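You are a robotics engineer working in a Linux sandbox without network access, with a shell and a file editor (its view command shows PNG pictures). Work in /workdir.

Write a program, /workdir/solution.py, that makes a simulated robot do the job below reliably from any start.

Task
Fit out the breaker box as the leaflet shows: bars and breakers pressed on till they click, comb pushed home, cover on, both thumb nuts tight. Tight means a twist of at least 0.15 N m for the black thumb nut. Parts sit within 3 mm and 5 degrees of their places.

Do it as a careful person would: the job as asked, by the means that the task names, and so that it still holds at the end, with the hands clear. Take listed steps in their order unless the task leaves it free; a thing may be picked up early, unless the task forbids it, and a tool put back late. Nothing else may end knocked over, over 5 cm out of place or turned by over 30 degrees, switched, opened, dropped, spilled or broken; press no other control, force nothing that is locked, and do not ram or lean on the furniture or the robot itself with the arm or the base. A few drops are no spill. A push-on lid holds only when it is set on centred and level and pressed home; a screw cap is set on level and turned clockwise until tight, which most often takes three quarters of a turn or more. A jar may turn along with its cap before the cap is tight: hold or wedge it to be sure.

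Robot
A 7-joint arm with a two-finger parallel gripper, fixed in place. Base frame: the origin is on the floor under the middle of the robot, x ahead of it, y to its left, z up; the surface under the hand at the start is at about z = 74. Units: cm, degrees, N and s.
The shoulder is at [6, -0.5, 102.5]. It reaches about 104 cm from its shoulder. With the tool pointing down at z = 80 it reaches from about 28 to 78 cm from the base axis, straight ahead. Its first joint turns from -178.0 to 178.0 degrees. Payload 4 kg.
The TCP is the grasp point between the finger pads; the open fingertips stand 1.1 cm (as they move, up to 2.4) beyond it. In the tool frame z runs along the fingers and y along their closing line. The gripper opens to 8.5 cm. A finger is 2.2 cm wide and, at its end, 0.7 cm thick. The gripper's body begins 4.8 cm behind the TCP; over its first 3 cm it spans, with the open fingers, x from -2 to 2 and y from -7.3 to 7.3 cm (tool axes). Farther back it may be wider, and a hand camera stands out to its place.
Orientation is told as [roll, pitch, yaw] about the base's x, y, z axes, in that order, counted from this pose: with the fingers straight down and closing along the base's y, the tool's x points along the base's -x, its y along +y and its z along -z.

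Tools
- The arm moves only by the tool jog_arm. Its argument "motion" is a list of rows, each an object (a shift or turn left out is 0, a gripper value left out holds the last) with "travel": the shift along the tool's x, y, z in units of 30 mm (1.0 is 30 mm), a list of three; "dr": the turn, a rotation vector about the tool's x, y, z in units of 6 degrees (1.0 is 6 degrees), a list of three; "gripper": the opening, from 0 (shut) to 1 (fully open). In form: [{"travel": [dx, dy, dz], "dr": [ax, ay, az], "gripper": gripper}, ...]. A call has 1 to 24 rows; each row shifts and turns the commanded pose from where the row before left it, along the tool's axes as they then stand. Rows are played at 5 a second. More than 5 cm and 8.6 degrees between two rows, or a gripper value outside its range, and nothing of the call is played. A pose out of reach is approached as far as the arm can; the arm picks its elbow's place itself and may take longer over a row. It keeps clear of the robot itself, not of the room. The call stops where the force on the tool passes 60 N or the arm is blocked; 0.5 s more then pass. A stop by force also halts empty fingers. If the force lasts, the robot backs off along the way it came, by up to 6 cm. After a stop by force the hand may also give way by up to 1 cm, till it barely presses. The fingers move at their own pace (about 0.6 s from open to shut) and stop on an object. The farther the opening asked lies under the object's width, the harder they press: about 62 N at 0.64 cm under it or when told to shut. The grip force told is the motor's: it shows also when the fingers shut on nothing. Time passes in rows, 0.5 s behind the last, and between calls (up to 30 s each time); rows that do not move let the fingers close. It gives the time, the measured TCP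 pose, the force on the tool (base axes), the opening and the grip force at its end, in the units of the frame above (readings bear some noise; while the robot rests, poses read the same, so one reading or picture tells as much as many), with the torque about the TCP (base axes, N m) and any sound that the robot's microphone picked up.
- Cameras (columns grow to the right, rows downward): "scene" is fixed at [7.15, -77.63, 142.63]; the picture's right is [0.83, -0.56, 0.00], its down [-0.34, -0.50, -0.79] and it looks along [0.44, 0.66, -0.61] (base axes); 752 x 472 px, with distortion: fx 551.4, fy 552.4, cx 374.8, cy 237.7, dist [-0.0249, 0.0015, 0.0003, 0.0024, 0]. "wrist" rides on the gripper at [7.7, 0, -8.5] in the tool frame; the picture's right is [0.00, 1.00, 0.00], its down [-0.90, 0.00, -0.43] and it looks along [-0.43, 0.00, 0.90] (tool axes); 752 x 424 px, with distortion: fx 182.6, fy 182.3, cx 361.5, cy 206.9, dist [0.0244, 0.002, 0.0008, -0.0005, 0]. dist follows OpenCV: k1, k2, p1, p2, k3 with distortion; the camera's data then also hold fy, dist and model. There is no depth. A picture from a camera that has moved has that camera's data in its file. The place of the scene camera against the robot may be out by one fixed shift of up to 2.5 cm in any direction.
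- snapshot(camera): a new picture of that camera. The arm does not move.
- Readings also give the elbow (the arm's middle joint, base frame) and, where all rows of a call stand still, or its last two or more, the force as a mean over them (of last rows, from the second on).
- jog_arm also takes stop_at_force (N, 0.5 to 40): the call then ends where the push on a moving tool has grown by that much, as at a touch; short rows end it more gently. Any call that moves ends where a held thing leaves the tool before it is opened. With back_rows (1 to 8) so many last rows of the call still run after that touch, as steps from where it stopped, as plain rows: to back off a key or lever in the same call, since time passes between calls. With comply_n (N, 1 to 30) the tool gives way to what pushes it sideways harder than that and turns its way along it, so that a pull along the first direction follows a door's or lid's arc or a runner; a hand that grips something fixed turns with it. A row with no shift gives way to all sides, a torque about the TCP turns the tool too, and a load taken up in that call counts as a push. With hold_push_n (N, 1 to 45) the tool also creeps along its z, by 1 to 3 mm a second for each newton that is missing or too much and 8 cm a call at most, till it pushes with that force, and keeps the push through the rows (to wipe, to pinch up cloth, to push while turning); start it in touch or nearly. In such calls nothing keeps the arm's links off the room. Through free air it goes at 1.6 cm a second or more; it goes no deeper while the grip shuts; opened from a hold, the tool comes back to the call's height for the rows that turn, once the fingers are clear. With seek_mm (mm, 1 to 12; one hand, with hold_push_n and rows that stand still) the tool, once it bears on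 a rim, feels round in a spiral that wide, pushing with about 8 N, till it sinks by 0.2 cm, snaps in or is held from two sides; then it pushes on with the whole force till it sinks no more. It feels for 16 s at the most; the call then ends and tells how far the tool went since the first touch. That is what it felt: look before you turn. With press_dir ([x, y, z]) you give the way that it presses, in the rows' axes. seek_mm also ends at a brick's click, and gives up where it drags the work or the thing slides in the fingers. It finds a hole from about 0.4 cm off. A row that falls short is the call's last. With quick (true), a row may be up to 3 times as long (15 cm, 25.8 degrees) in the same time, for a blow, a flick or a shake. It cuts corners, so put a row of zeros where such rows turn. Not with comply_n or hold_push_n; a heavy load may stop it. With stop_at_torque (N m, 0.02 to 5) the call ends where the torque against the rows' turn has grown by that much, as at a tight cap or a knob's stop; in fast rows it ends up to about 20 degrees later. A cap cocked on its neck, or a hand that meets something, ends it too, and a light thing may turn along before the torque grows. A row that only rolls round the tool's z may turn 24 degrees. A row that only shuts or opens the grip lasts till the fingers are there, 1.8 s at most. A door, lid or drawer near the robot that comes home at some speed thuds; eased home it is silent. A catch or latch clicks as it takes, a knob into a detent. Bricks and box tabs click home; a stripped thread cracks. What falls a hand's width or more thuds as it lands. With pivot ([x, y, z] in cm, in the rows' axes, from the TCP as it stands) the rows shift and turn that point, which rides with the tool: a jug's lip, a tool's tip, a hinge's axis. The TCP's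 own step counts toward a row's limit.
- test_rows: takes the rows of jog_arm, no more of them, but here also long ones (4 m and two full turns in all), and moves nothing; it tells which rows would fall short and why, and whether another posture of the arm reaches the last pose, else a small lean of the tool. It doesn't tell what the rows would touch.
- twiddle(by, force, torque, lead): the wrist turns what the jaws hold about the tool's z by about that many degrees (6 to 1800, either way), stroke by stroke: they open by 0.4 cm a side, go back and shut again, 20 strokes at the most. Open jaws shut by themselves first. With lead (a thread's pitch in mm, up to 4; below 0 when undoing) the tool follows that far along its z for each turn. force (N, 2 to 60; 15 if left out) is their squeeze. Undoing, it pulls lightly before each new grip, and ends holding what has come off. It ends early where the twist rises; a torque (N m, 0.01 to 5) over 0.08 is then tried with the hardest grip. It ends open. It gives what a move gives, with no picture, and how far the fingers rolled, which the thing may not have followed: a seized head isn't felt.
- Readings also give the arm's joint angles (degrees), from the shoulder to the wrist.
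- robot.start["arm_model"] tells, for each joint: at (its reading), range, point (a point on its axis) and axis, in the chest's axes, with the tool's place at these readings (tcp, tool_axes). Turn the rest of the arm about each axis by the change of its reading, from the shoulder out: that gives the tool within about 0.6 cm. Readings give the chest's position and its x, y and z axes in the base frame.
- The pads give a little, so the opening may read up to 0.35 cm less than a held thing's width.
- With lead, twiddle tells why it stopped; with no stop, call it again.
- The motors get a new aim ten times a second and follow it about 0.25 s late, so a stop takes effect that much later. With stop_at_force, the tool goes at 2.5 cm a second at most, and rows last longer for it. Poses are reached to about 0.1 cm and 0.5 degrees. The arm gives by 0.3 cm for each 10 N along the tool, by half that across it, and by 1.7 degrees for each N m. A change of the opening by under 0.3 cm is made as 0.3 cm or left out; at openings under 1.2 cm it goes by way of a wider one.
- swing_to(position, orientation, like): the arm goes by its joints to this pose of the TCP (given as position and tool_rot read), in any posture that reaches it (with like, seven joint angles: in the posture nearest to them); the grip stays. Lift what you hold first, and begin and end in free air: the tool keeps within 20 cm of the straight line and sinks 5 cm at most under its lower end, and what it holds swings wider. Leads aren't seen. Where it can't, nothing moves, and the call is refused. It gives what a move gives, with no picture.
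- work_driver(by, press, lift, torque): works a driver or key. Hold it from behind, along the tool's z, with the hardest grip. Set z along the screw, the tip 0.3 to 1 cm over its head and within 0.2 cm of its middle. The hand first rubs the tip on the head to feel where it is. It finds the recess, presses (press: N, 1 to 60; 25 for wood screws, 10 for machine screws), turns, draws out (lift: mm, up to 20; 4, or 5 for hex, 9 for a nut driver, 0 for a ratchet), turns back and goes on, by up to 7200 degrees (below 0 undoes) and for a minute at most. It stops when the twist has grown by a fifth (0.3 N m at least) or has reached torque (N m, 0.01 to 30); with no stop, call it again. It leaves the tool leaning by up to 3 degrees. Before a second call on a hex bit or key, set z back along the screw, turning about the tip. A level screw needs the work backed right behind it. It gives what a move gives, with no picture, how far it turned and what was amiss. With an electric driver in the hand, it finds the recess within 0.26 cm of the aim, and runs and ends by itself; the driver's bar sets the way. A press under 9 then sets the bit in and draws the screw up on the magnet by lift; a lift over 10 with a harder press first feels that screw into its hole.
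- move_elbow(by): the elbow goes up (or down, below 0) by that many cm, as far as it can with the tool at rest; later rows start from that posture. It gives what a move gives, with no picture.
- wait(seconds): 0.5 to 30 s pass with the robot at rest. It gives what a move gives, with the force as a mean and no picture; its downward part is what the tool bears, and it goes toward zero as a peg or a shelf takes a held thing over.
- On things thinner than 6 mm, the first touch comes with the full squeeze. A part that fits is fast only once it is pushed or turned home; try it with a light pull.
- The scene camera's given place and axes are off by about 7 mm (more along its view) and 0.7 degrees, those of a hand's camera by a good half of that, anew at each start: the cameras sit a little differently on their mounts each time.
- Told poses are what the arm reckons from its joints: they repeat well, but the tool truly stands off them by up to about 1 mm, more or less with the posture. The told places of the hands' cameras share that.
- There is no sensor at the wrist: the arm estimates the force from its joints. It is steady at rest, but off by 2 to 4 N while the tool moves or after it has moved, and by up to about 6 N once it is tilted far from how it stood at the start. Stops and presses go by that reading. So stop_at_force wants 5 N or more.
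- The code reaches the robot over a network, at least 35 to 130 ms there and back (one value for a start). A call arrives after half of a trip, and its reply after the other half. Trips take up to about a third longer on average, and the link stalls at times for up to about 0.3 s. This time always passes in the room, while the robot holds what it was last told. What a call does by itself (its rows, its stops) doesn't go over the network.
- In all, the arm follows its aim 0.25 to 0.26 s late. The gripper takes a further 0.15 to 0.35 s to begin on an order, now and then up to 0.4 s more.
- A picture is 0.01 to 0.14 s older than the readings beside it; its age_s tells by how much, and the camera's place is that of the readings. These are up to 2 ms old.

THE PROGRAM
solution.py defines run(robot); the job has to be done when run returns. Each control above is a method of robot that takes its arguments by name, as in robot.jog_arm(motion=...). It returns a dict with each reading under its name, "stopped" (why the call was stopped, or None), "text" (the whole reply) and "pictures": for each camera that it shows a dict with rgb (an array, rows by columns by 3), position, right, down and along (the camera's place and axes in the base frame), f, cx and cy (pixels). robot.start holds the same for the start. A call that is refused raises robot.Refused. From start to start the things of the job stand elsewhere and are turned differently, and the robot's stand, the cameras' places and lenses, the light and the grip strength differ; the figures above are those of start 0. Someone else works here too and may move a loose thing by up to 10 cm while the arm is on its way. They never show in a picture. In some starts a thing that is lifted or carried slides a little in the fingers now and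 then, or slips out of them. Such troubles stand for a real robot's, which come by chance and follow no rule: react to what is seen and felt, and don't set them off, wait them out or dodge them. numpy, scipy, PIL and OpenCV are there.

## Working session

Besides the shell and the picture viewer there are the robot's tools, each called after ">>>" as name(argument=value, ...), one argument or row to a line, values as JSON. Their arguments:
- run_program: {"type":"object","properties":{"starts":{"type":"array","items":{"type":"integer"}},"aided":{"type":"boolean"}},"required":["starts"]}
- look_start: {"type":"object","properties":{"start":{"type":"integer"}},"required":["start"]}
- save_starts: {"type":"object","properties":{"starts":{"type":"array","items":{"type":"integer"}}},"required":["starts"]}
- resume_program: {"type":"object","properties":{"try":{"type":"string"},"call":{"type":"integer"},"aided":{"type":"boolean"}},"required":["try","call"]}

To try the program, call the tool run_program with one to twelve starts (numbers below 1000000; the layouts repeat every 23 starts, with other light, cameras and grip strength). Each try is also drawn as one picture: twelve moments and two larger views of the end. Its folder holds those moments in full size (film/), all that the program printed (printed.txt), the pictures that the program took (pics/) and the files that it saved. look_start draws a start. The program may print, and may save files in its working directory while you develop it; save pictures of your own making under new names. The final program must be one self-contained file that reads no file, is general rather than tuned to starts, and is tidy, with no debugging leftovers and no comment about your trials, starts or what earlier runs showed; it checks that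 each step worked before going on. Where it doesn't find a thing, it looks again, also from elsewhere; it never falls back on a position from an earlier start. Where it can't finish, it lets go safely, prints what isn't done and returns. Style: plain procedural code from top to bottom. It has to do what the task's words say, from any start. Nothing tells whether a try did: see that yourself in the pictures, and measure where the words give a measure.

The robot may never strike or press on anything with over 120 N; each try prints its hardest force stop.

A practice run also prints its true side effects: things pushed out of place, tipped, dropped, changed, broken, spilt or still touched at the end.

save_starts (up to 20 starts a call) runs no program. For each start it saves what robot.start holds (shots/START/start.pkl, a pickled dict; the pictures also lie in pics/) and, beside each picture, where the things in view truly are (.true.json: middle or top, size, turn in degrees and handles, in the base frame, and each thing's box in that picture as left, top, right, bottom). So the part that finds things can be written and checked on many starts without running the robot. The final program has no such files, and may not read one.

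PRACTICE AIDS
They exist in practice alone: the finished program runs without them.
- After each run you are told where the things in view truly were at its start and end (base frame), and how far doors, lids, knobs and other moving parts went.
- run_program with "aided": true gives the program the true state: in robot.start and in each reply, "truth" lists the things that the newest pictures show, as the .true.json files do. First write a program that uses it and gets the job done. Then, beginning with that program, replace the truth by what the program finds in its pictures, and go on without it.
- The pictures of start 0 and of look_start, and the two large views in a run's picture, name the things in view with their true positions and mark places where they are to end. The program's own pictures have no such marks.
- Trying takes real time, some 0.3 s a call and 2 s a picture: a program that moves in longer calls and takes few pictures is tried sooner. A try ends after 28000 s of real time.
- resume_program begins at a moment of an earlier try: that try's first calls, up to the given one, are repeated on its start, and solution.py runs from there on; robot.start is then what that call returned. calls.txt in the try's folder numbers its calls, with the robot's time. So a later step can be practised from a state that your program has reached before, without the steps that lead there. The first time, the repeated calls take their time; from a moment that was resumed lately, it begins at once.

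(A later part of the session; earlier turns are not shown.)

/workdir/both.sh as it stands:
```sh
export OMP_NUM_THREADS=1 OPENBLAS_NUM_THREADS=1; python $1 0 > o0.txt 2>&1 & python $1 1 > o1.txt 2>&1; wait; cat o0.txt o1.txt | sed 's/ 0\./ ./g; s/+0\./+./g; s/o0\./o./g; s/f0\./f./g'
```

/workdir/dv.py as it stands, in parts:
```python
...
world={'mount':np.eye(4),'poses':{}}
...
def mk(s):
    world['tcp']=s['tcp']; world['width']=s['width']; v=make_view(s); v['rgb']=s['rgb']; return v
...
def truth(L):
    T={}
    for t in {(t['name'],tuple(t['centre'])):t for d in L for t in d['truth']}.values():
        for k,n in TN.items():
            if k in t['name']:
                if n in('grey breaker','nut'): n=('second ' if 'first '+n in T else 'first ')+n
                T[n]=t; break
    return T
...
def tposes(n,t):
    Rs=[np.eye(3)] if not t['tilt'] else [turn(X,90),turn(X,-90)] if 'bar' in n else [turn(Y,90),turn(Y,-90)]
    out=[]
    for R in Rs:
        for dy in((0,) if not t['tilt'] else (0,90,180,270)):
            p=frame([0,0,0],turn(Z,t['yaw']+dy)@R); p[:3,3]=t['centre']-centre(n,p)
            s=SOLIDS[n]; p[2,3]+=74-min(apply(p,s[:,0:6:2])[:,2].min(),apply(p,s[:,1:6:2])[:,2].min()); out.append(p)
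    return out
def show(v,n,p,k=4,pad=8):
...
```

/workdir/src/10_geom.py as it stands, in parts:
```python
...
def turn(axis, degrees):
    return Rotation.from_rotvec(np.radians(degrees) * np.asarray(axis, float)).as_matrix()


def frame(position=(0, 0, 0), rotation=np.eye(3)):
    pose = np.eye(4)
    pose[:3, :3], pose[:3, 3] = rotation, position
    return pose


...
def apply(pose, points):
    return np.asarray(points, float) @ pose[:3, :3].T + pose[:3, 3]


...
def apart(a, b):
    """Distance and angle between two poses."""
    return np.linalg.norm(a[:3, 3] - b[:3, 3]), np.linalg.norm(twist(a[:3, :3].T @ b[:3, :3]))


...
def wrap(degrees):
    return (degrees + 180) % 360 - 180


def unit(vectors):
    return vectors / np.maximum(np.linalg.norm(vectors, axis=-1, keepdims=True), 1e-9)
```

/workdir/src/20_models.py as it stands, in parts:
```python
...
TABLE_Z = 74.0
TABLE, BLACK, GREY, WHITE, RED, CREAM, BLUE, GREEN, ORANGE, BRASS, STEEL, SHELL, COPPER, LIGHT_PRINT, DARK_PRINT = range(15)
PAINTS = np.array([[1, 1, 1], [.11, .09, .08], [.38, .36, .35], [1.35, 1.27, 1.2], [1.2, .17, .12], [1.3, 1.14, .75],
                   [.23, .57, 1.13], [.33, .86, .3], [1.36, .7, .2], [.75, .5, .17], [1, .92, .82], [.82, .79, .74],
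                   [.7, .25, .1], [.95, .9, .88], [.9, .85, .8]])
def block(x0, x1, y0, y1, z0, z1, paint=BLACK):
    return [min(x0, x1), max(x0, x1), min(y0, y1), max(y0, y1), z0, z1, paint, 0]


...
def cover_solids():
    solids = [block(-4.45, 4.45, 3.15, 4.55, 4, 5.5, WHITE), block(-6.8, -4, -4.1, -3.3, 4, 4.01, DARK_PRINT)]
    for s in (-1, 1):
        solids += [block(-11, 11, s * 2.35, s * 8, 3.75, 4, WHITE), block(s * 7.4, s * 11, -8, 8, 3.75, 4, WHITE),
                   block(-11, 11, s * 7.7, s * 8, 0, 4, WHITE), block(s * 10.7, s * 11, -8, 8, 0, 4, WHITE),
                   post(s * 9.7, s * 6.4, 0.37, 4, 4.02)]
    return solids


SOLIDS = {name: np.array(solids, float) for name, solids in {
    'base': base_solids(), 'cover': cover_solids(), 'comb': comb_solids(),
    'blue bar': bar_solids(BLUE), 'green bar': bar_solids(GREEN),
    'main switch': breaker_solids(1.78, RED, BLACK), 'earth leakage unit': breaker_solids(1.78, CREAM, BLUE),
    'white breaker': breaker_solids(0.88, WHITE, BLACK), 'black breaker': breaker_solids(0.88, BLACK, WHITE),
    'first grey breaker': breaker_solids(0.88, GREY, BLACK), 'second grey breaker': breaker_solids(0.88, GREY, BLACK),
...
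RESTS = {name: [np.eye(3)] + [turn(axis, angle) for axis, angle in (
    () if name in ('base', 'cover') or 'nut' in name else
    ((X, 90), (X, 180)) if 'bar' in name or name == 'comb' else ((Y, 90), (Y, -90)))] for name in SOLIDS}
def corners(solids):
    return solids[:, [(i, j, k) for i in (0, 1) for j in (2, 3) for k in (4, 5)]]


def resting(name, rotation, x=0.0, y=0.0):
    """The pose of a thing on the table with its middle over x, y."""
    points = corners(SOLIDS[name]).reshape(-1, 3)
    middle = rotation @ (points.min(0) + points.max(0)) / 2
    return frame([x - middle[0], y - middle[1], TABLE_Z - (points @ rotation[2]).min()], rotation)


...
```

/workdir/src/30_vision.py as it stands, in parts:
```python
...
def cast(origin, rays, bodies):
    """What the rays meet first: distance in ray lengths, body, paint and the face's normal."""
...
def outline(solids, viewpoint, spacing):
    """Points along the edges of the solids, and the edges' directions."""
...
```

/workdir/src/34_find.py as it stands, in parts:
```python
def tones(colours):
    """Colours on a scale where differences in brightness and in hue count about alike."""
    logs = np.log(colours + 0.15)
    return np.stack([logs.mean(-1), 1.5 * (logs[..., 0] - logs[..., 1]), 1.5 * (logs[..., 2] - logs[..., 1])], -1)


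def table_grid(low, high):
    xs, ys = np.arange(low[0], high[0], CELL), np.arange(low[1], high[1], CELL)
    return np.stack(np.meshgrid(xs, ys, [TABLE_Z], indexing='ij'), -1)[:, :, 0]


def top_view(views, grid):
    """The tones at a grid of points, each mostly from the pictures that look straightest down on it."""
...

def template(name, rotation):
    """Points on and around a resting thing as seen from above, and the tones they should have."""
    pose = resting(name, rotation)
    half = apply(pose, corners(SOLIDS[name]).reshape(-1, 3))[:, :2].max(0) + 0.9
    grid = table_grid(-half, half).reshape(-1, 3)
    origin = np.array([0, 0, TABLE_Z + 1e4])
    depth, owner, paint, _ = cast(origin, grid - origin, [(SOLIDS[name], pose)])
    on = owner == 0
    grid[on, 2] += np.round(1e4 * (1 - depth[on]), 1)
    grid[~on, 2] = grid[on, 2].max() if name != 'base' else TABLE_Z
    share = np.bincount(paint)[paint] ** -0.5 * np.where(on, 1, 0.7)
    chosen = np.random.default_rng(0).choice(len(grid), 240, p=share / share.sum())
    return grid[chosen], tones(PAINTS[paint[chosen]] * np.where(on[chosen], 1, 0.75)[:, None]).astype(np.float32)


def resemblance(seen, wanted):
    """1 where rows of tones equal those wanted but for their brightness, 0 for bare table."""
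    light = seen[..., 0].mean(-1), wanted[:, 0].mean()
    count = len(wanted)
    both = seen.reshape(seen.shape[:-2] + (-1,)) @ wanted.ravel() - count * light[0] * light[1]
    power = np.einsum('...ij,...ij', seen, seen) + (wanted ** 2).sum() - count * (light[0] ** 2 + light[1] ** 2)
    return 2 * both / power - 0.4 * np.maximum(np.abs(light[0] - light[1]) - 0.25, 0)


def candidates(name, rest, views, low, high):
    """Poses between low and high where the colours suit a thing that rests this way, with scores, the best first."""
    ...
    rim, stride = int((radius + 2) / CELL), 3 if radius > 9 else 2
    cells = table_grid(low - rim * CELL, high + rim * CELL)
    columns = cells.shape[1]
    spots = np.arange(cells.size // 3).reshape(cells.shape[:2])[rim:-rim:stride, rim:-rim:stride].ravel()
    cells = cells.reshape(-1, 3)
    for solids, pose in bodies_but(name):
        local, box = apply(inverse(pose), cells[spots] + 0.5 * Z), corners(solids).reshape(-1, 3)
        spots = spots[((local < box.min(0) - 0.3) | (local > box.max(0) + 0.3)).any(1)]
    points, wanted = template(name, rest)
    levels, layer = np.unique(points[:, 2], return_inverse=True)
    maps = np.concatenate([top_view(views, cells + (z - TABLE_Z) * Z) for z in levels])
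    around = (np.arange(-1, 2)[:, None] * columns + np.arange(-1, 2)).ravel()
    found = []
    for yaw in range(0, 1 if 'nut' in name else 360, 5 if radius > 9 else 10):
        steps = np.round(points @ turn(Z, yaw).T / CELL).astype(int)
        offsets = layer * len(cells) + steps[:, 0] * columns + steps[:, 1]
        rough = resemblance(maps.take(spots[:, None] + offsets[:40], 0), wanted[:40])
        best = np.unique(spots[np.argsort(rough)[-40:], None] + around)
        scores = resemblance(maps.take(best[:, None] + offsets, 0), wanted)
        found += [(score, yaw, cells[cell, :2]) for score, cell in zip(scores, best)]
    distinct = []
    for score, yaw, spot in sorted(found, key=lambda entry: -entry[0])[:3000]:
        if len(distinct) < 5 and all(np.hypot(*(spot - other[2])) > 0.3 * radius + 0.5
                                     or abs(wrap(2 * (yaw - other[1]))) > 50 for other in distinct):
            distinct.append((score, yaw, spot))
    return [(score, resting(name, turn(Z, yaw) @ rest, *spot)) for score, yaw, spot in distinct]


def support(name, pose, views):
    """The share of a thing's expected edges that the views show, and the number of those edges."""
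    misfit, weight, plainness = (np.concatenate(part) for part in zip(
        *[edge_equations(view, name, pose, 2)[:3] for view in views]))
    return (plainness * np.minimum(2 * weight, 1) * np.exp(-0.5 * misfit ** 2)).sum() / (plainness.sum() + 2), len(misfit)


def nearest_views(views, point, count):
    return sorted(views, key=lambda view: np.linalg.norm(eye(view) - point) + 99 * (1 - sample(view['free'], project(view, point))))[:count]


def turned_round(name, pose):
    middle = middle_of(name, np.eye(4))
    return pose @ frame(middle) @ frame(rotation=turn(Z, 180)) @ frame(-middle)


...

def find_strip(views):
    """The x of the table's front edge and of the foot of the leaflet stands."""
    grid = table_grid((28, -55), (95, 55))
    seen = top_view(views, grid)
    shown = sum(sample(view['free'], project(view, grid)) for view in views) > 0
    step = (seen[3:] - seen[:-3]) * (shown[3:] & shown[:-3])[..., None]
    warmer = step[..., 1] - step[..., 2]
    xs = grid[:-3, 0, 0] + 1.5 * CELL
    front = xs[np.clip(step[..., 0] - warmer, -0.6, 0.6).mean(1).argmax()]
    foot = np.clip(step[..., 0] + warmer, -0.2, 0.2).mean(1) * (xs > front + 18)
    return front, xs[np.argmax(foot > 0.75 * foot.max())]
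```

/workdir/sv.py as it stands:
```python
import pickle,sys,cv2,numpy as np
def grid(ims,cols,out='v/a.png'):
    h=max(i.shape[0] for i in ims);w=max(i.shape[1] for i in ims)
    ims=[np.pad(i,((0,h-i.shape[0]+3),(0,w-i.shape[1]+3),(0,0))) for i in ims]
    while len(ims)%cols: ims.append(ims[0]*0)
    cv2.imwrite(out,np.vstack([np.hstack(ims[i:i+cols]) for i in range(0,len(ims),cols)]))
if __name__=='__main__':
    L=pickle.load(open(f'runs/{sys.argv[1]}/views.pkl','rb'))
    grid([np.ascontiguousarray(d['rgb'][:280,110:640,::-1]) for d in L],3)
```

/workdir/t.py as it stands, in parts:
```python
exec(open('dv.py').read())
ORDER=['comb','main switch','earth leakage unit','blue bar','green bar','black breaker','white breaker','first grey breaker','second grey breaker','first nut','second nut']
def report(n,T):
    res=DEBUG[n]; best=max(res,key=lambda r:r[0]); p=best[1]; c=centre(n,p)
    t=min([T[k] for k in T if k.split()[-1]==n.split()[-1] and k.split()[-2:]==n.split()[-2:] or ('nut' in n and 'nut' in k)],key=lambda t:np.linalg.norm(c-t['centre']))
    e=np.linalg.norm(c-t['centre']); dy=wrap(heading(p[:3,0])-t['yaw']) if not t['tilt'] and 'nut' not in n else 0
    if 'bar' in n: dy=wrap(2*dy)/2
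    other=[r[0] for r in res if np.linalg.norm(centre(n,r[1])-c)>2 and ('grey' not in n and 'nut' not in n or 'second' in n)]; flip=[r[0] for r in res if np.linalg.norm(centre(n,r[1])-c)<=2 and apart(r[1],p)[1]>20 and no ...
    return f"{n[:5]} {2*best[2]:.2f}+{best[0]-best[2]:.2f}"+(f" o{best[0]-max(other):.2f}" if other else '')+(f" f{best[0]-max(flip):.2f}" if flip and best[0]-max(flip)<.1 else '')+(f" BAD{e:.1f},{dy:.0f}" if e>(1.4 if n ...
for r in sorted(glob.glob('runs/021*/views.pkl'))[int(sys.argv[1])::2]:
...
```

View /workdir/v/a.png

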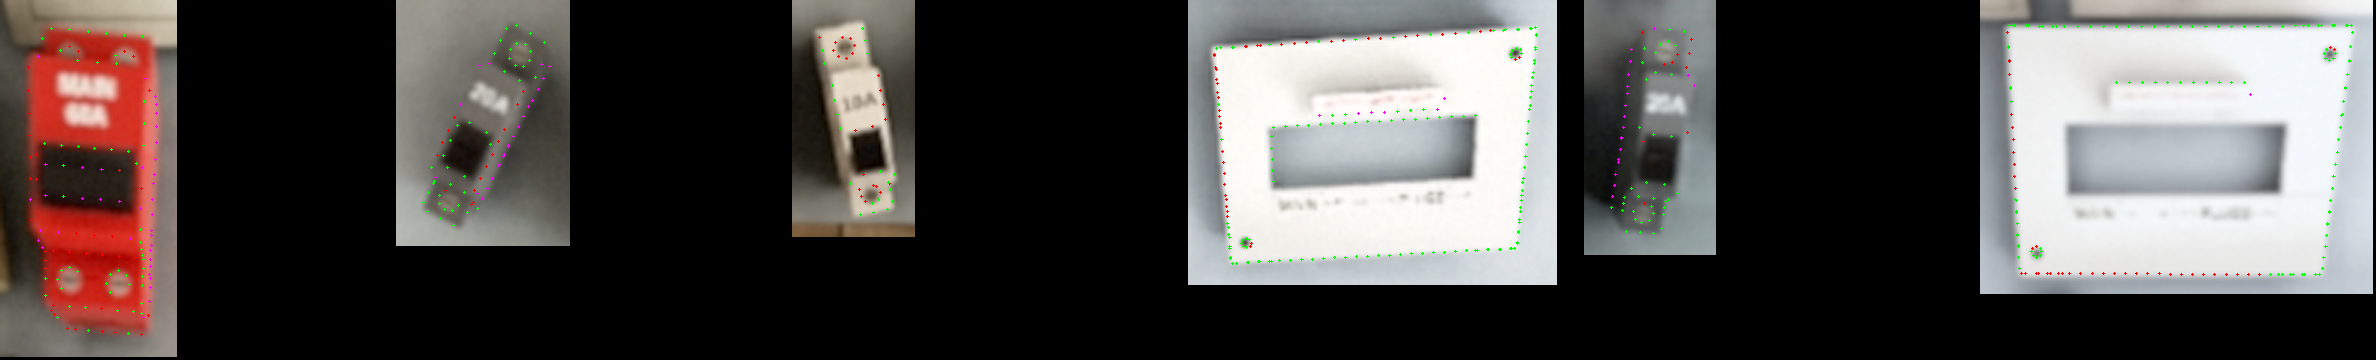

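```bash
cd /workdir; python - <<'E'
s=open('src/34_find.py').read()
i=s.index('def template'); j=s.index('def resemblance')
s=s[:i]+'''def from_above(name, pose, points):
    """The points moved up or down onto a thing or the table, and the paints there."""
    origin = np.array([0, 0, TABLE_Z + 1e4])
    depth, owner, paint, _ = cast(origin, points * [1, 1, 0] - 1e4 * Z, [(SOLIDS[name], pose)])
    return np.c_[points[:, :2], TABLE_Z + np.round(1e4 * (1 - np.where(owner == 0, depth, 1)), 1)], paint


def template(name, rotation):
    """A resting thing from above: points with their tones, and pairs of points across edges with their contrasts."""
    pose = resting(name, rotation)
    wanted = tones(PAINTS * np.where(np.arange(len(PAINTS)) == TABLE, 0.75, 1)[:, None]).astype(np.float32)
    draw = np.random.default_rng(0)
    half = apply(pose, corners(SOLIDS[name]).reshape(-1, 3))[:, :2].max(0) + 0.9
    points, paint = from_above(name, pose, table_grid(-half, half).reshape(-1, 3))
    if name != 'base':
        points[paint == TABLE, 2] = np.percentile(points[paint != TABLE, 2], 70, method='nearest')
    share = np.bincount(paint)[paint] ** -0.3
    chosen = draw.choice(len(points), 120, p=share / share.sum())
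    edge, ways = outline(SOLIDS[name], np.zeros(3), 0.2)
    edge, across = apply(pose, edge), np.cross(ways @ rotation.T, Z)
    (one, first), (other, second) = (from_above(name, pose, edge + s * across) for s in (0.3, -0.3))
    one[:, 2] = other[:, 2] = np.maximum(one[:, 2], other[:, 2])
    contrast = wanted[first] - wanted[second]
    pairs = draw.choice(np.flatnonzero((np.abs(one[:, 2] - edge[:, 2]) < 0.1) & (np.linalg.norm(contrast, axis=1) > 0.2)), 100)
    return np.vstack([points[chosen], one[pairs], other[pairs]]), wanted[paint[chosen]], unit(contrast[pairs])


'''+s[j:]
s=s.replace("points, wanted = template(name, rest)","points, wanted, contrast = template(name, rest)")
s=s.replace("[-40:], None]","[-70:], None]").replace('''        scores = resemblance(maps.take(best[:, None] + offsets, 0), wanted)
        found += [(score, yaw, cells[cell, :2]) for score, cell in zip(scores, best)]''','''        area, one, other = np.split(maps.take(best[:, None] + offsets, 0), (len(wanted), -len(contrast)), 1)
        steps = np.einsum('nij,ij->ni', one - other, contrast)
        scores = 0.4 * resemblance(area, wanted) + 0.6 * (steps / (np.abs(steps) + 0.12)).mean(1)
        found += [(scores[k], yaw, cells[best[k], :2]) for k in np.argsort(scores)[-60:]]''')
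s=s.replace('''np.hypot(*(spot - other[2])) > 0.3 * radius + 0.5
                                     or abs(wrap(2 * (yaw - other[1]))) > 50''','''np.hypot(*(spot - other[2])) > 0.15 * radius + 0.5
                                     or abs(wrap(yaw - other[1])) > 25''')
i=s.index('def turned_round'); j=s.index('def find_strip')
s=s[:i]+'''def right_way_round(name, pose, views):
    """The pose or its half turn: whichever has the lever, the teeth or the label where the views show it."""
    if name == 'base' or 'bar' in name or 'nut' in name:
        return pose
    both = [pose, pose @ frame(rotation=turn(Z, 180))]
    if pose[2, 2] < 0.9:
        return max(both, key=lambda pose: support(name, pose, views)[0])
    solids = SOLIDS[name]
    marks = solids[1:2] if name == 'cover' else solids[1:] if name == 'comb' else solids[7:8]
    spread = np.mgrid[0.15:0.9:0.1, 0.15:0.9:0.1, 1:2].reshape(3, -1).T[:, None]
    points = (marks[:, 0:6:2] + spread * (marks[:, 1:6:2] - marks[:, 0:6:2])).reshape(-1, 3)
    contrast = tones(PAINTS[int(marks[0, 6])]) - tones(PAINTS[TABLE if name == 'comb' else int(solids[0, 6])])
    sc=[top_view(views, apply(pose, points)).mean(0) @ unit(contrast) for pose in both]; DEBUG['flip']=abs(sc[0]-sc[1])
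    return max(both, key=lambda pose: top_view(views, apply(pose, points)).mean(0) @ contrast)


def find(name, views, low, high):
    """Searches the views for a thing on the table between low and high; returns its support and its pose."""
    results = []
    guesses = sorted((guess for rest in RESTS[name] for guess in candidates(name, rest, views, low, high)), key=lambda guess: -guess[0])
    for score, pose in guesses:
        if results and max(result[0] for result in results) > 0.5 + score:
            break
        near = nearest_views(views, pose[:3, 3], 3)
        pose = fit({name: pose}, near, (5, 3, 2))[name]
        results.append((score + support(name, pose, near)[0], pose, score))
    DEBUG[name]=results; DEBUG['flip']=9
    pose = max(results, key=lambda result: result[0])[1]
    near = nearest_views(views, pose[:3, 3], 3)
    pose = fit({name: right_way_round(name, pose, near[:2])}, near, (2, 2))[name]
    return support(name, pose, near)[0], pose


'''+s[j:]
open('src/34_find.py','w').write(s)
s=open('src/20_models.py').read()
s=s.replace("block(-6.8, -4, -4.1, -3.3, 4, 4.01","block(-6.8, -5.2, -4.1, -3.3, 4, 4.01").replace(", 3.75, 4, WHITE)",", 3.97, 4, WHITE)")
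open('src/20_models.py','w').write(s)
s=open('t.py').read()
s=s.replace("p=best[1];","p=world['poses'][n];").replace("{2*best[2]:.2f}+","{best[2]:.2f}+").replace('''(f" f{best[0]-max(flip):.2f}" if flip and best[0]-max(flip)<.1 else '')''','''(f" f{DEBUG['flip']:.2f}" if DEBUG['flip']<.5 else '')''').replace("ORDER=['comb',","ORDER=['cover','comb',")
open('t.py','w').write(s)
E
bash both.sh t.py
```

```text
start24 53.1 -0.4 3 10 base .74+.66 | cover .72+.84 f.05 | cover .78+.86 f.06 | comb .89+.43 BAD0.7,-180 | main  .72+.57 | earth .54+.64 | blue  .83+.78 | green .91+.68 | black .52+.37 o.13 f.32 BAD0.6,170 | white .70+.56 | first .59+.58 | secon .53+.35 o.10 BAD3.3,152 | first .92+.63 | secon .92+.54
start26 48.9 1.0 2 8 base .75+.62 | cover .54+.48 f.13 BAD1.6,-0 | cover .63+.83 f.27 | comb .87+.50 BAD0.7,180 | main  .67+.74 o.48 | earth .66+.85 | blue  .85+.70 | green .91+.67 | black .54+.72 | white .77+.75 | first .53+.62 | secon .48+.66 o.33 | first .87+.73 | secon .86+.73
start28 48.0 -0.1 3 9 base .78+.81 | cover .78+.84 f.35 | cover .80+.87 f.36 | comb .84+.56 | main  .87+.71 | earth .64+.82 | blue  .89+.78 | green .92+.71 | black .49+.75 f.45 | white .70+.60 | first .52+.68 | secon .47+.24 o.00 BAD3.9,139 | first .93+.65 | secon .93+.65
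start30 48.0 .1 2 7 base .76+.64 | cover .71+.62 f.32 | cover .76+.75 f.34 | comb .84+.44 BAD0.7,-180 | main  .74+.72 | earth .61+.75 | blue  .89+.73 | green .91+.81 | black .60+.75 | white .68+.71 | first .54+.65 | secon .48+.79 o.49 | first .93+.65 | secon .84+.63
start37 52.8 -0.6 2 7 base .72+.57 | cover .58+.46 f.06 | cover .83+.89 f.31 | comb .86+.48 BAD0.8,179 | main  .78+.76 | earth .75+.86 | blue  .85+.87 | green .91+.75 | black .55+.71 | white .64+.80 | first .61+.73 | secon .54+.36 o.06 BAD3.2,-110 | first .93+.76 | secon .91+.73
start43 57.9 -0.3 2 9 base .76+.69 | cover .71+.77 f.08 | cover .76+.82 f.09 | comb .89+.48 BAD0.6,1 | main  .74+.64 | earth .64+.64 | blue  .87+.80 | green .90+.69 | black .38+.60 o.21 f.46 | white .72+.57 | first .53+.61 | secon .62+.22 o.11 BAD30.6,96 | first .92+.57 | secon .65+.24 o.02 BAD34.1,0
start25 38.7 .2 3 10 base .73+.63 | cover .66+.49 f.15 | cover .80+.86 f.29 | comb .88+.37 BAD0.7,177 | main  .75+.62 | earth .63+.68 | blue  .88+.76 | green .92+.79 | black .63+.70 | white .63+.65 | first .51+.63 | secon .53+.25 o.04 f.34 BAD3.6,45 | first .93+.67 | secon .86+.61
start27 53.4 .0 2 12 base .71+.78 | cover .72+.71 f.12 | cover .77+.90 f.13 | comb .92+.48 BAD0.8,0 | main  .73+.63 | earth .55+.74 | blue  .84+.74 | green .58+.81 | black .49+.32 o.07 BAD11.3,129 | white .37+.32 o.02 BAD41.1,177 | first .60+.22 BAD36.6,-99 | secon .54+.21 o.05 BAD4.9,-5 | first .92+.64 | secon .50+.41 o.01 BAD51.8,0
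start29 43.5 -0.2 2 8 base .70+.68 | cover .77+.78 f.30 | cover .78+.86 f.45 | comb .85+.49 BAD0.6,-177 | main  .78+.69 | earth .66+.84 | blue  .81+.70 | green .90+.78 | black .46+.71 o.39 | white .72+.74 | first .67+.73 | secon .49+.46 o.16 BAD0.5,-9 | first .91+.73 | secon .83+.73
start34 52.5 -0.9 2 8 base .80+.74 | cover .75+.72 f.26 | cover .77+.73 f.32 | comb .89+.49 BAD0.8,0 | main  .89+.66 | earth .69+.71 | blue  .87+.80 | green .64+.91 | black .50+.66 o.36 | white .76+.64 | first .67+.75 | secon .49+.28 o.04 BAD6.0,-7 | first .91+.55 | secon .91+.53
start40 43.2 .6 2 7 base .78+.57 | cover .70+.54 f.15 | cover .73+.84 f.23 | comb .87+.48 BAD0.7,180 | main  .89+.75 | earth .72+.72 | blue  .87+.66 BAD0.7,0 | green .61+.67 | black .52+.58 o.33 f.38 | white .70+.48 | first .61+.66 | secon .51+.58 o.37 | first .91+.56 | secon .91+.59
start44 53.4 .5 2 8 base .79+.70 | cover .79+.55 f.29 | cover .81+.83 f.29 | comb .90+.50 BAD0.7,-179 | main  .68+.69 | earth .62+.79 | blue  .83+.70 BAD1.0,0 | green .88+.77 | black .55+.80 o.49 | white .68+.76 | first .59+.83 | secon .44+.37 o.02 BAD2.8,178 | first .92+.70 | secon .92+.70
```

```bash
cd /workdir; cat > t2.py <<'E'
exec(open('dv.py').read())
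ims=[]
def tscore(n,p,V):
    pts,want,con=template(n,np.eye(3)); P=(pts-[0,0,74])@p[:3,:3].T+p[:3,3]; a,b,c=np.split(top_view(V,P),(120,220)); st=((b-c)*con).sum(1)
    return round(float(resemblance(a,want)),2),round(float((st/(abs(st)+.12)).mean()),2),round(float(resemblance(a[:40],want[:40])),2)
for r,n in(('24','second grey breaker'),('28','second grey breaker'),('37','second grey breaker'),('27','white breaker'),('27','black breaker'),('43','second grey breaker'),('34','second grey breaker'),('44','second grey breaker')):
    L=pickle.load(open(f'runs/021_start{r}/views.pkl','rb')); world.update(pickle.load(open(f'runs/021_start{r}/found.pkl','rb'))); V=[mk(s) for s in L][7:]; T=truth(L)
    if 'grey' in n and np.linalg.norm(world['poses']['first grey breaker'][:2,3]-T[n]['centre'][:2])<2: n='first grey breaker'
    world['poses']={k:tposes(k,t)[0] for k,t in T.items() if not t['tilt'] and 'nut' not in k}; p=world['poses'].pop(n)
    near=nearest_views(V,p[:3,3],3); p=fit({n:p},near,(5,3,2))[n]
    print(r,n,'true',tscore(n,p,V),np.round(support(n,p,near),2),[(round(float(s),2),*np.round(apart(q,p),1).tolist(),round(float(support(n,fit({n:q},near,(5,3,2))[n],near)[0]),2)) for s,q in candidates(n,np.eye(3),V,np.array([world['front'],-62]),np.array([world['foot'],62]))])
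    ims+=[show(v,n,p,2,14) for v in near[:2]]
grid(ims,8)
E
python t2.py
```

```text
24 first grey breaker true (0.6, 0.46, 0.58) [  0.63 188.  ] [(0.55, 20.2, 100.1, 0.13), (0.54, 15.3, 90.1, 0.12), (0.53, 34.7, 100.1, 0.17), (0.52, 18.4, 79.9, 0.09), (0.52, 33.2, 79.9, 0.13)]
28 first grey breaker true (0.62, 0.18, 0.64) [  0.64 204.  ] [(0.57, 16.7, 77.5, 0.13), (0.53, 15.0, 102.5, 0.12), (0.52, 6.9, 77.5, 0.15), (0.5, 20.0, 47.5, 0.13), (0.49, 3.9, 57.5, 0.21)]
37 first grey breaker true (0.47, 0.25, 0.43) [  0.72 215.  ] [(0.54, 29.5, 85.3, 0.2), (0.5, 28.1, 94.7, 0.19), (0.49, 45.3, 85.3, 0.13), (0.49, 2.1, 15.3, 0.26), (0.47, 43.5, 74.7, 0.06)]
27 white breaker true (0.54, 0.78, 0.5) [  0.67 206.  ] [(0.63, 0.0, 2.5, 0.67), (0.49, 46.2, 37.5, 0.07), (0.49, 45.7, 37.5, 0.05), (0.48, 47.3, 152.5, 0.12), (0.47, 46.1, 117.5, 0.05)]
27 black breaker true (0.41, 0.53, 0.59) [  0.7 206. ] [(0.43, 3.8, 75.2, 0.31), (0.39, 2.9, 94.8, 0.14), (0.38, 3.2, 85.2, 0.18), (0.37, 42.2, 85.2, 0.16), (0.36, 8.5, 14.8, 0.14)]
43 first grey breaker true (0.52, 0.25, 0.5) [  0.54 208.  ] [(0.62, 30.6, 95.7, 0.15), (0.54, 29.5, 95.7, 0.1), (0.53, 30.9, 84.3, 0.12), (0.53, 32.3, 84.3, 0.16), (0.52, 30.2, 125.7, 0.11)]
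34 first grey breaker true (0.6, 0.32, 0.59) [  0.65 194.  ] [(0.56, 18.8, 99.6, 0.06), (0.54, 43.3, 70.4, 0.16), (0.5, 41.8, 109.6, 0.14), (0.49, 6.3, 10.4, 0.25), (0.48, 6.6, 140.4, 0.25)]
44 first grey breaker true (0.65, 0.39, 0.63) [  0.65 210.  ] [(0.56, 33.3, 84.5, 0.16), (0.54, 34.8, 105.5, 0.15), (0.53, 34.7, 75.5, 0.19), (0.5, 34.7, 45.5, 0.18), (0.49, 16.6, 95.5, 0.2)]
```

View /workdir/v/a.png

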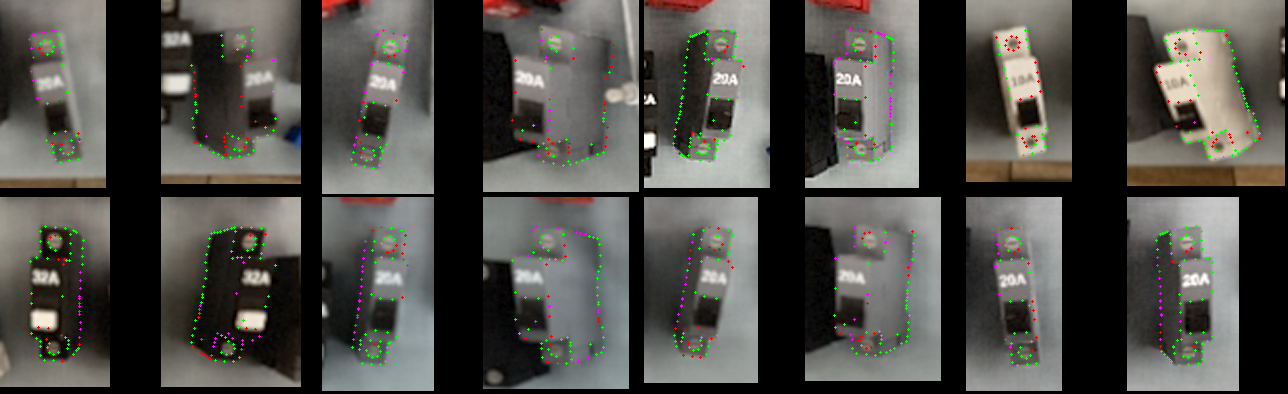

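```bash
cd /workdir; ls; ls src runs | head -80
```

```text
body.py
both.sh
c0.py
c1.py
c2.py
crop.py
dev_survey.py
dv.py
g1.py
g2.py
g3.py
gfit.py
mont.py
o0.txt
o1.txt
pics
runs
shots
solution.py
src
start0
sv.py
t.py
t2.py
tab.py
v
vis0.py
xlib.py
runs:
002_start1
004_start0
005_start0
006_start0
007_start0
008_start0
009_start0
010_start0
011_start0
012_start0
013_start0
014_start0
015_start0
016_start0
017_start0
018_start0
019_start0
020_start0
020_start20
021_start24
021_start25
021_start26
021_start27
021_start28
021_start29
021_start30
021_start34
021_start37
021_start40
021_start43
021_start44

src:
10_geom.py
20_models.py
30_vision.py
32_fit.py
34_find.py
40_arm.py
```

```bash
cd /workdir; cat src/10_geom.py src/20_models.py
```

```text
"""Fits out the breaker box as its leaflet shows.

Lengths are in cm, angles in degrees; a pose is a 4 x 4 matrix. Things are found by fitting
models made of blocks and cylinders to the pictures of the hand camera.
"""
import cv2
import numpy as np
from scipy.spatial.transform import Rotation

X, Y, Z = np.eye(3)


# ---------------------------------------------------------------- poses

def turn(axis, degrees):
    return Rotation.from_rotvec(np.radians(degrees) * np.asarray(axis, float)).as_matrix()


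def frame(position=(0, 0, 0), rotation=np.eye(3)):
    pose = np.eye(4)
    pose[:3, :3], pose[:3, 3] = rotation, position
    return pose


def inverse(pose):
    return frame(-pose[:3, :3].T @ pose[:3, 3], pose[:3, :3].T)


def apply(pose, points):
    return np.asarray(points, float) @ pose[:3, :3].T + pose[:3, 3]


def shifted(pose, by):
    return frame(pose[:3, 3] + by, pose[:3, :3])


def nudge(six):
    """The pose of a shift and a rotation vector in degrees."""
    return frame(six[:3], Rotation.from_rotvec(six[3:], degrees=True).as_matrix())


def twist(rotation):
    return Rotation.from_matrix(rotation).as_rotvec(degrees=True)


def apart(a, b):
    """Distance and angle between two poses."""
    return np.linalg.norm(a[:3, 3] - b[:3, 3]), np.linalg.norm(twist(a[:3, :3].T @ b[:3, :3]))


def heading(vector):
    return np.degrees(np.arctan2(vector[1], vector[0]))


def wrap(degrees):
    return (degrees + 180) % 360 - 180


def unit(vectors):
    return vectors / np.maximum(np.linalg.norm(vectors, axis=-1, keepdims=True), 1e-9)


# ---------------------------------------------------------------- models
# A solid is a row x0, x1, y0, y1, z0, z1, paint, round. A part's x points right as seen from
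# its front, its y to the back; its origin is the middle of its underside.

TABLE_Z = 74.0
TABLE, BLACK, GREY, WHITE, RED, CREAM, BLUE, GREEN, ORANGE, BRASS, STEEL, SHELL, COPPER, LIGHT_PRINT, DARK_PRINT = range(15)
PAINTS = np.array([[1, 1, 1], [.11, .09, .08], [.38, .36, .35], [1.35, 1.27, 1.2], [1.2, .17, .12], [1.3, 1.14, .75],
                   [.23, .57, 1.13], [.33, .86, .3], [1.36, .7, .2], [.75, .5, .17], [1, .92, .82], [.82, .79, .74],
                   [.7, .25, .1], [.95, .9, .88], [.9, .85, .8]])


def block(x0, x1, y0, y1, z0, z1, paint=BLACK):
    return [min(x0, x1), max(x0, x1), min(y0, y1), max(y0, y1), z0, z1, paint, 0]


def post(x, y, radius, z0, z1, paint=BLACK):
    return [x - radius, x + radius, y - radius, y + radius, z0, z1, paint, 1]


def base_solids():
    solids = [block(-11, 11, -8, 8, 0, 0.8, SHELL), block(-8.2, 8.2, -1.75, 1.75, 0.8, 1.4, STEEL),
              block(-4, 7.6, -7.7, -4.12, 0.8, 2, GREY)]
    solids += [block(x - 0.7, x + 0.7, -0.24, 0.24, 1.4, 1.42) for x in np.arange(-3, 4) * 2.2]
    for s in (-1, 1):
        solids += [block(-11, 11, s * 7.7, s * 8, 0, 1.8, SHELL), block(s * 10.7, s * 11, -8, 8, 0, 1.8, SHELL),
                   post(s * 9.7, s * 6.4, 0.6, 0.8, 5.5, SHELL), post(s * 9.7, s * 6.4, 0.3, 5.5, 7.6, STEEL)]
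    for x, paint in ((-4.5, BLUE), (3.5, GREEN)):
        solids += [block(x - 3.1, x + 3.1, 5.25, 7.35, 0.8, 1.2, paint)]
        solids += [block(x + s * 2.85, x + s * 3.1, 5.25, 7.35, 0.8, 1.5, paint) for s in (-1, 1)]
    return solids


def breaker_solids(half, paint, lever):
    solids = [block(-half, half, -4, -1.8, 0, 0.6, paint), block(-half, half, 1.8, 4, 0, 0.6, paint),
              block(-half, half, -3.1, 4, 0.6, 4.5, paint), block(-half, half, -4, 0, 0.6, 1.6, paint),
              block(-half, half, -4, 0, 2.05, 4.5, paint), block(-half, half, -2.25, 2.25, 4.5, 6.4, paint),
              block(0.2 - half, half - 0.2, -1.7, 0.1, 6.4, 6.43),
              block(0.35 - half, half - 0.35, -1.5, -0.7, 6.4, 7.1, lever)]
    solids += [post(x, y, 0.42, 4.5, 4.54, SHELL) for x in {0.88 - half, half - 0.88} for y in (-3.15, 3.15)]
    if paint in (GREY, BLACK):
        solids.append(block(-0.7, 0.7, 0.8, 1.5, 6.4, 6.41, LIGHT_PRINT))
    return solids


def bar_solids(paint):
    return [block(-2.8, 2.8, -0.7, 0.7, 0, 1.4, paint), block(-2.6, 2.6, -0.4, 0.4, 1.4, 2.2, BRASS)]


def comb_solids():
    teeth = [block(x - 0.25, x + 0.25, 0.6, 1.5, 0.5, 0.7, COPPER) for x in np.arange(-2.5, 3) * 1.8]
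    return [block(-5.5, 5.5, -0.6, 0.6, 0, 1.6, ORANGE)] + teeth


def cover_solids():
    solids = [block(-4.45, 4.45, 3.15, 4.55, 4, 5.5, WHITE), block(-6.8, -5.2, -4.1, -3.3, 4, 4.01, DARK_PRINT)]
    for s in (-1, 1):
        solids += [block(-11, 11, s * 2.35, s * 8, 3.97, 4, WHITE), block(s * 7.4, s * 11, -8, 8, 3.97, 4, WHITE),
                   block(-11, 11, s * 7.7, s * 8, 0, 4, WHITE), block(s * 10.7, s * 11, -8, 8, 0, 4, WHITE),
                   post(s * 9.7, s * 6.4, 0.37, 4, 4.02)]
    return solids


SOLIDS = {name: np.array(solids, float) for name, solids in {
    'base': base_solids(), 'cover': cover_solids(), 'comb': comb_solids(),
    'blue bar': bar_solids(BLUE), 'green bar': bar_solids(GREEN),
    'main switch': breaker_solids(1.78, RED, BLACK), 'earth leakage unit': breaker_solids(1.78, CREAM, BLUE),
    'white breaker': breaker_solids(0.88, WHITE, BLACK), 'black breaker': breaker_solids(0.88, BLACK, WHITE),
    'first grey breaker': breaker_solids(0.88, GREY, BLACK), 'second grey breaker': breaker_solids(0.88, GREY, BLACK),
    'first nut': [post(0, 0, 1.24, 0, 1.4)], 'second nut': [post(0, 0, 1.24, 0, 1.4)]}.items()}


# The ways a thing can rest on the table, upright first.
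RESTS = {name: [np.eye(3)] + [turn(axis, angle) for axis, angle in (
    () if name in ('base', 'cover') or 'nut' in name else
    ((X, 90), (X, 180)) if 'bar' in name or name == 'comb' else ((Y, 90), (Y, -90)))] for name in SOLIDS}


def corners(solids):
    return solids[:, [(i, j, k) for i in (0, 1) for j in (2, 3) for k in (4, 5)]]


def resting(name, rotation, x=0.0, y=0.0):
    """The pose of a thing on the table with its middle over x, y."""
    points = corners(SOLIDS[name]).reshape(-1, 3)
    middle = rotation @ (points.min(0) + points.max(0)) / 2
    return frame([x - middle[0], y - middle[1], TABLE_Z - (points @ rotation[2]).min()], rotation)


def middle_of(name, pose):
    points = corners(SOLIDS[name]).reshape(-1, 3)
    return apply(pose, (points.min(0) + points.max(0)) / 2)


def fingertip(width):
    """How far the fingertips stand beyond the TCP at an opening."""
    return np.sqrt(5.75 ** 2 - (width / 2 - 0.57) ** 2) - 3.36


def hand_solids(width):
    half, tip = width / 2, fingertip(width)
    solids = []
    for s in (-1, 1):
        solids += [block(-1.1, 1.1, s * half, s * (half + 0.7), tip - 0.65, tip),
                   block(-1.1, 1.1, s * half, s * (half + 1.1), tip - 3.9, tip - 0.65),
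                   block(-1.4, 1.4, s * half, s * (half + 2.1), tip - 4.5, tip - 3.9),
                   block(-1.4, 1.4, s * (half + 0.2), s * (half + 3.05), tip - 5.6, tip - 4.5),
                   block(-2, 2, s * (half + 0.2), s * (half + 3.05), -6.5, tip - 5.4)]
    reach = max(half + 3.05, 6.2)
    return np.array(solids + [block(-2, 2, -reach, reach, -9.3, -6), post(0, 0, 4.3, -34, -7.6),
                              block(3.8, 10.2, -1.5, 1.5, -13, -7.9), block(0, 7.8, -4.8, 4.8, -18.5, -14),
                              block(-6.3, -3.8, -2, 2, -13.5, -8.5)])
```

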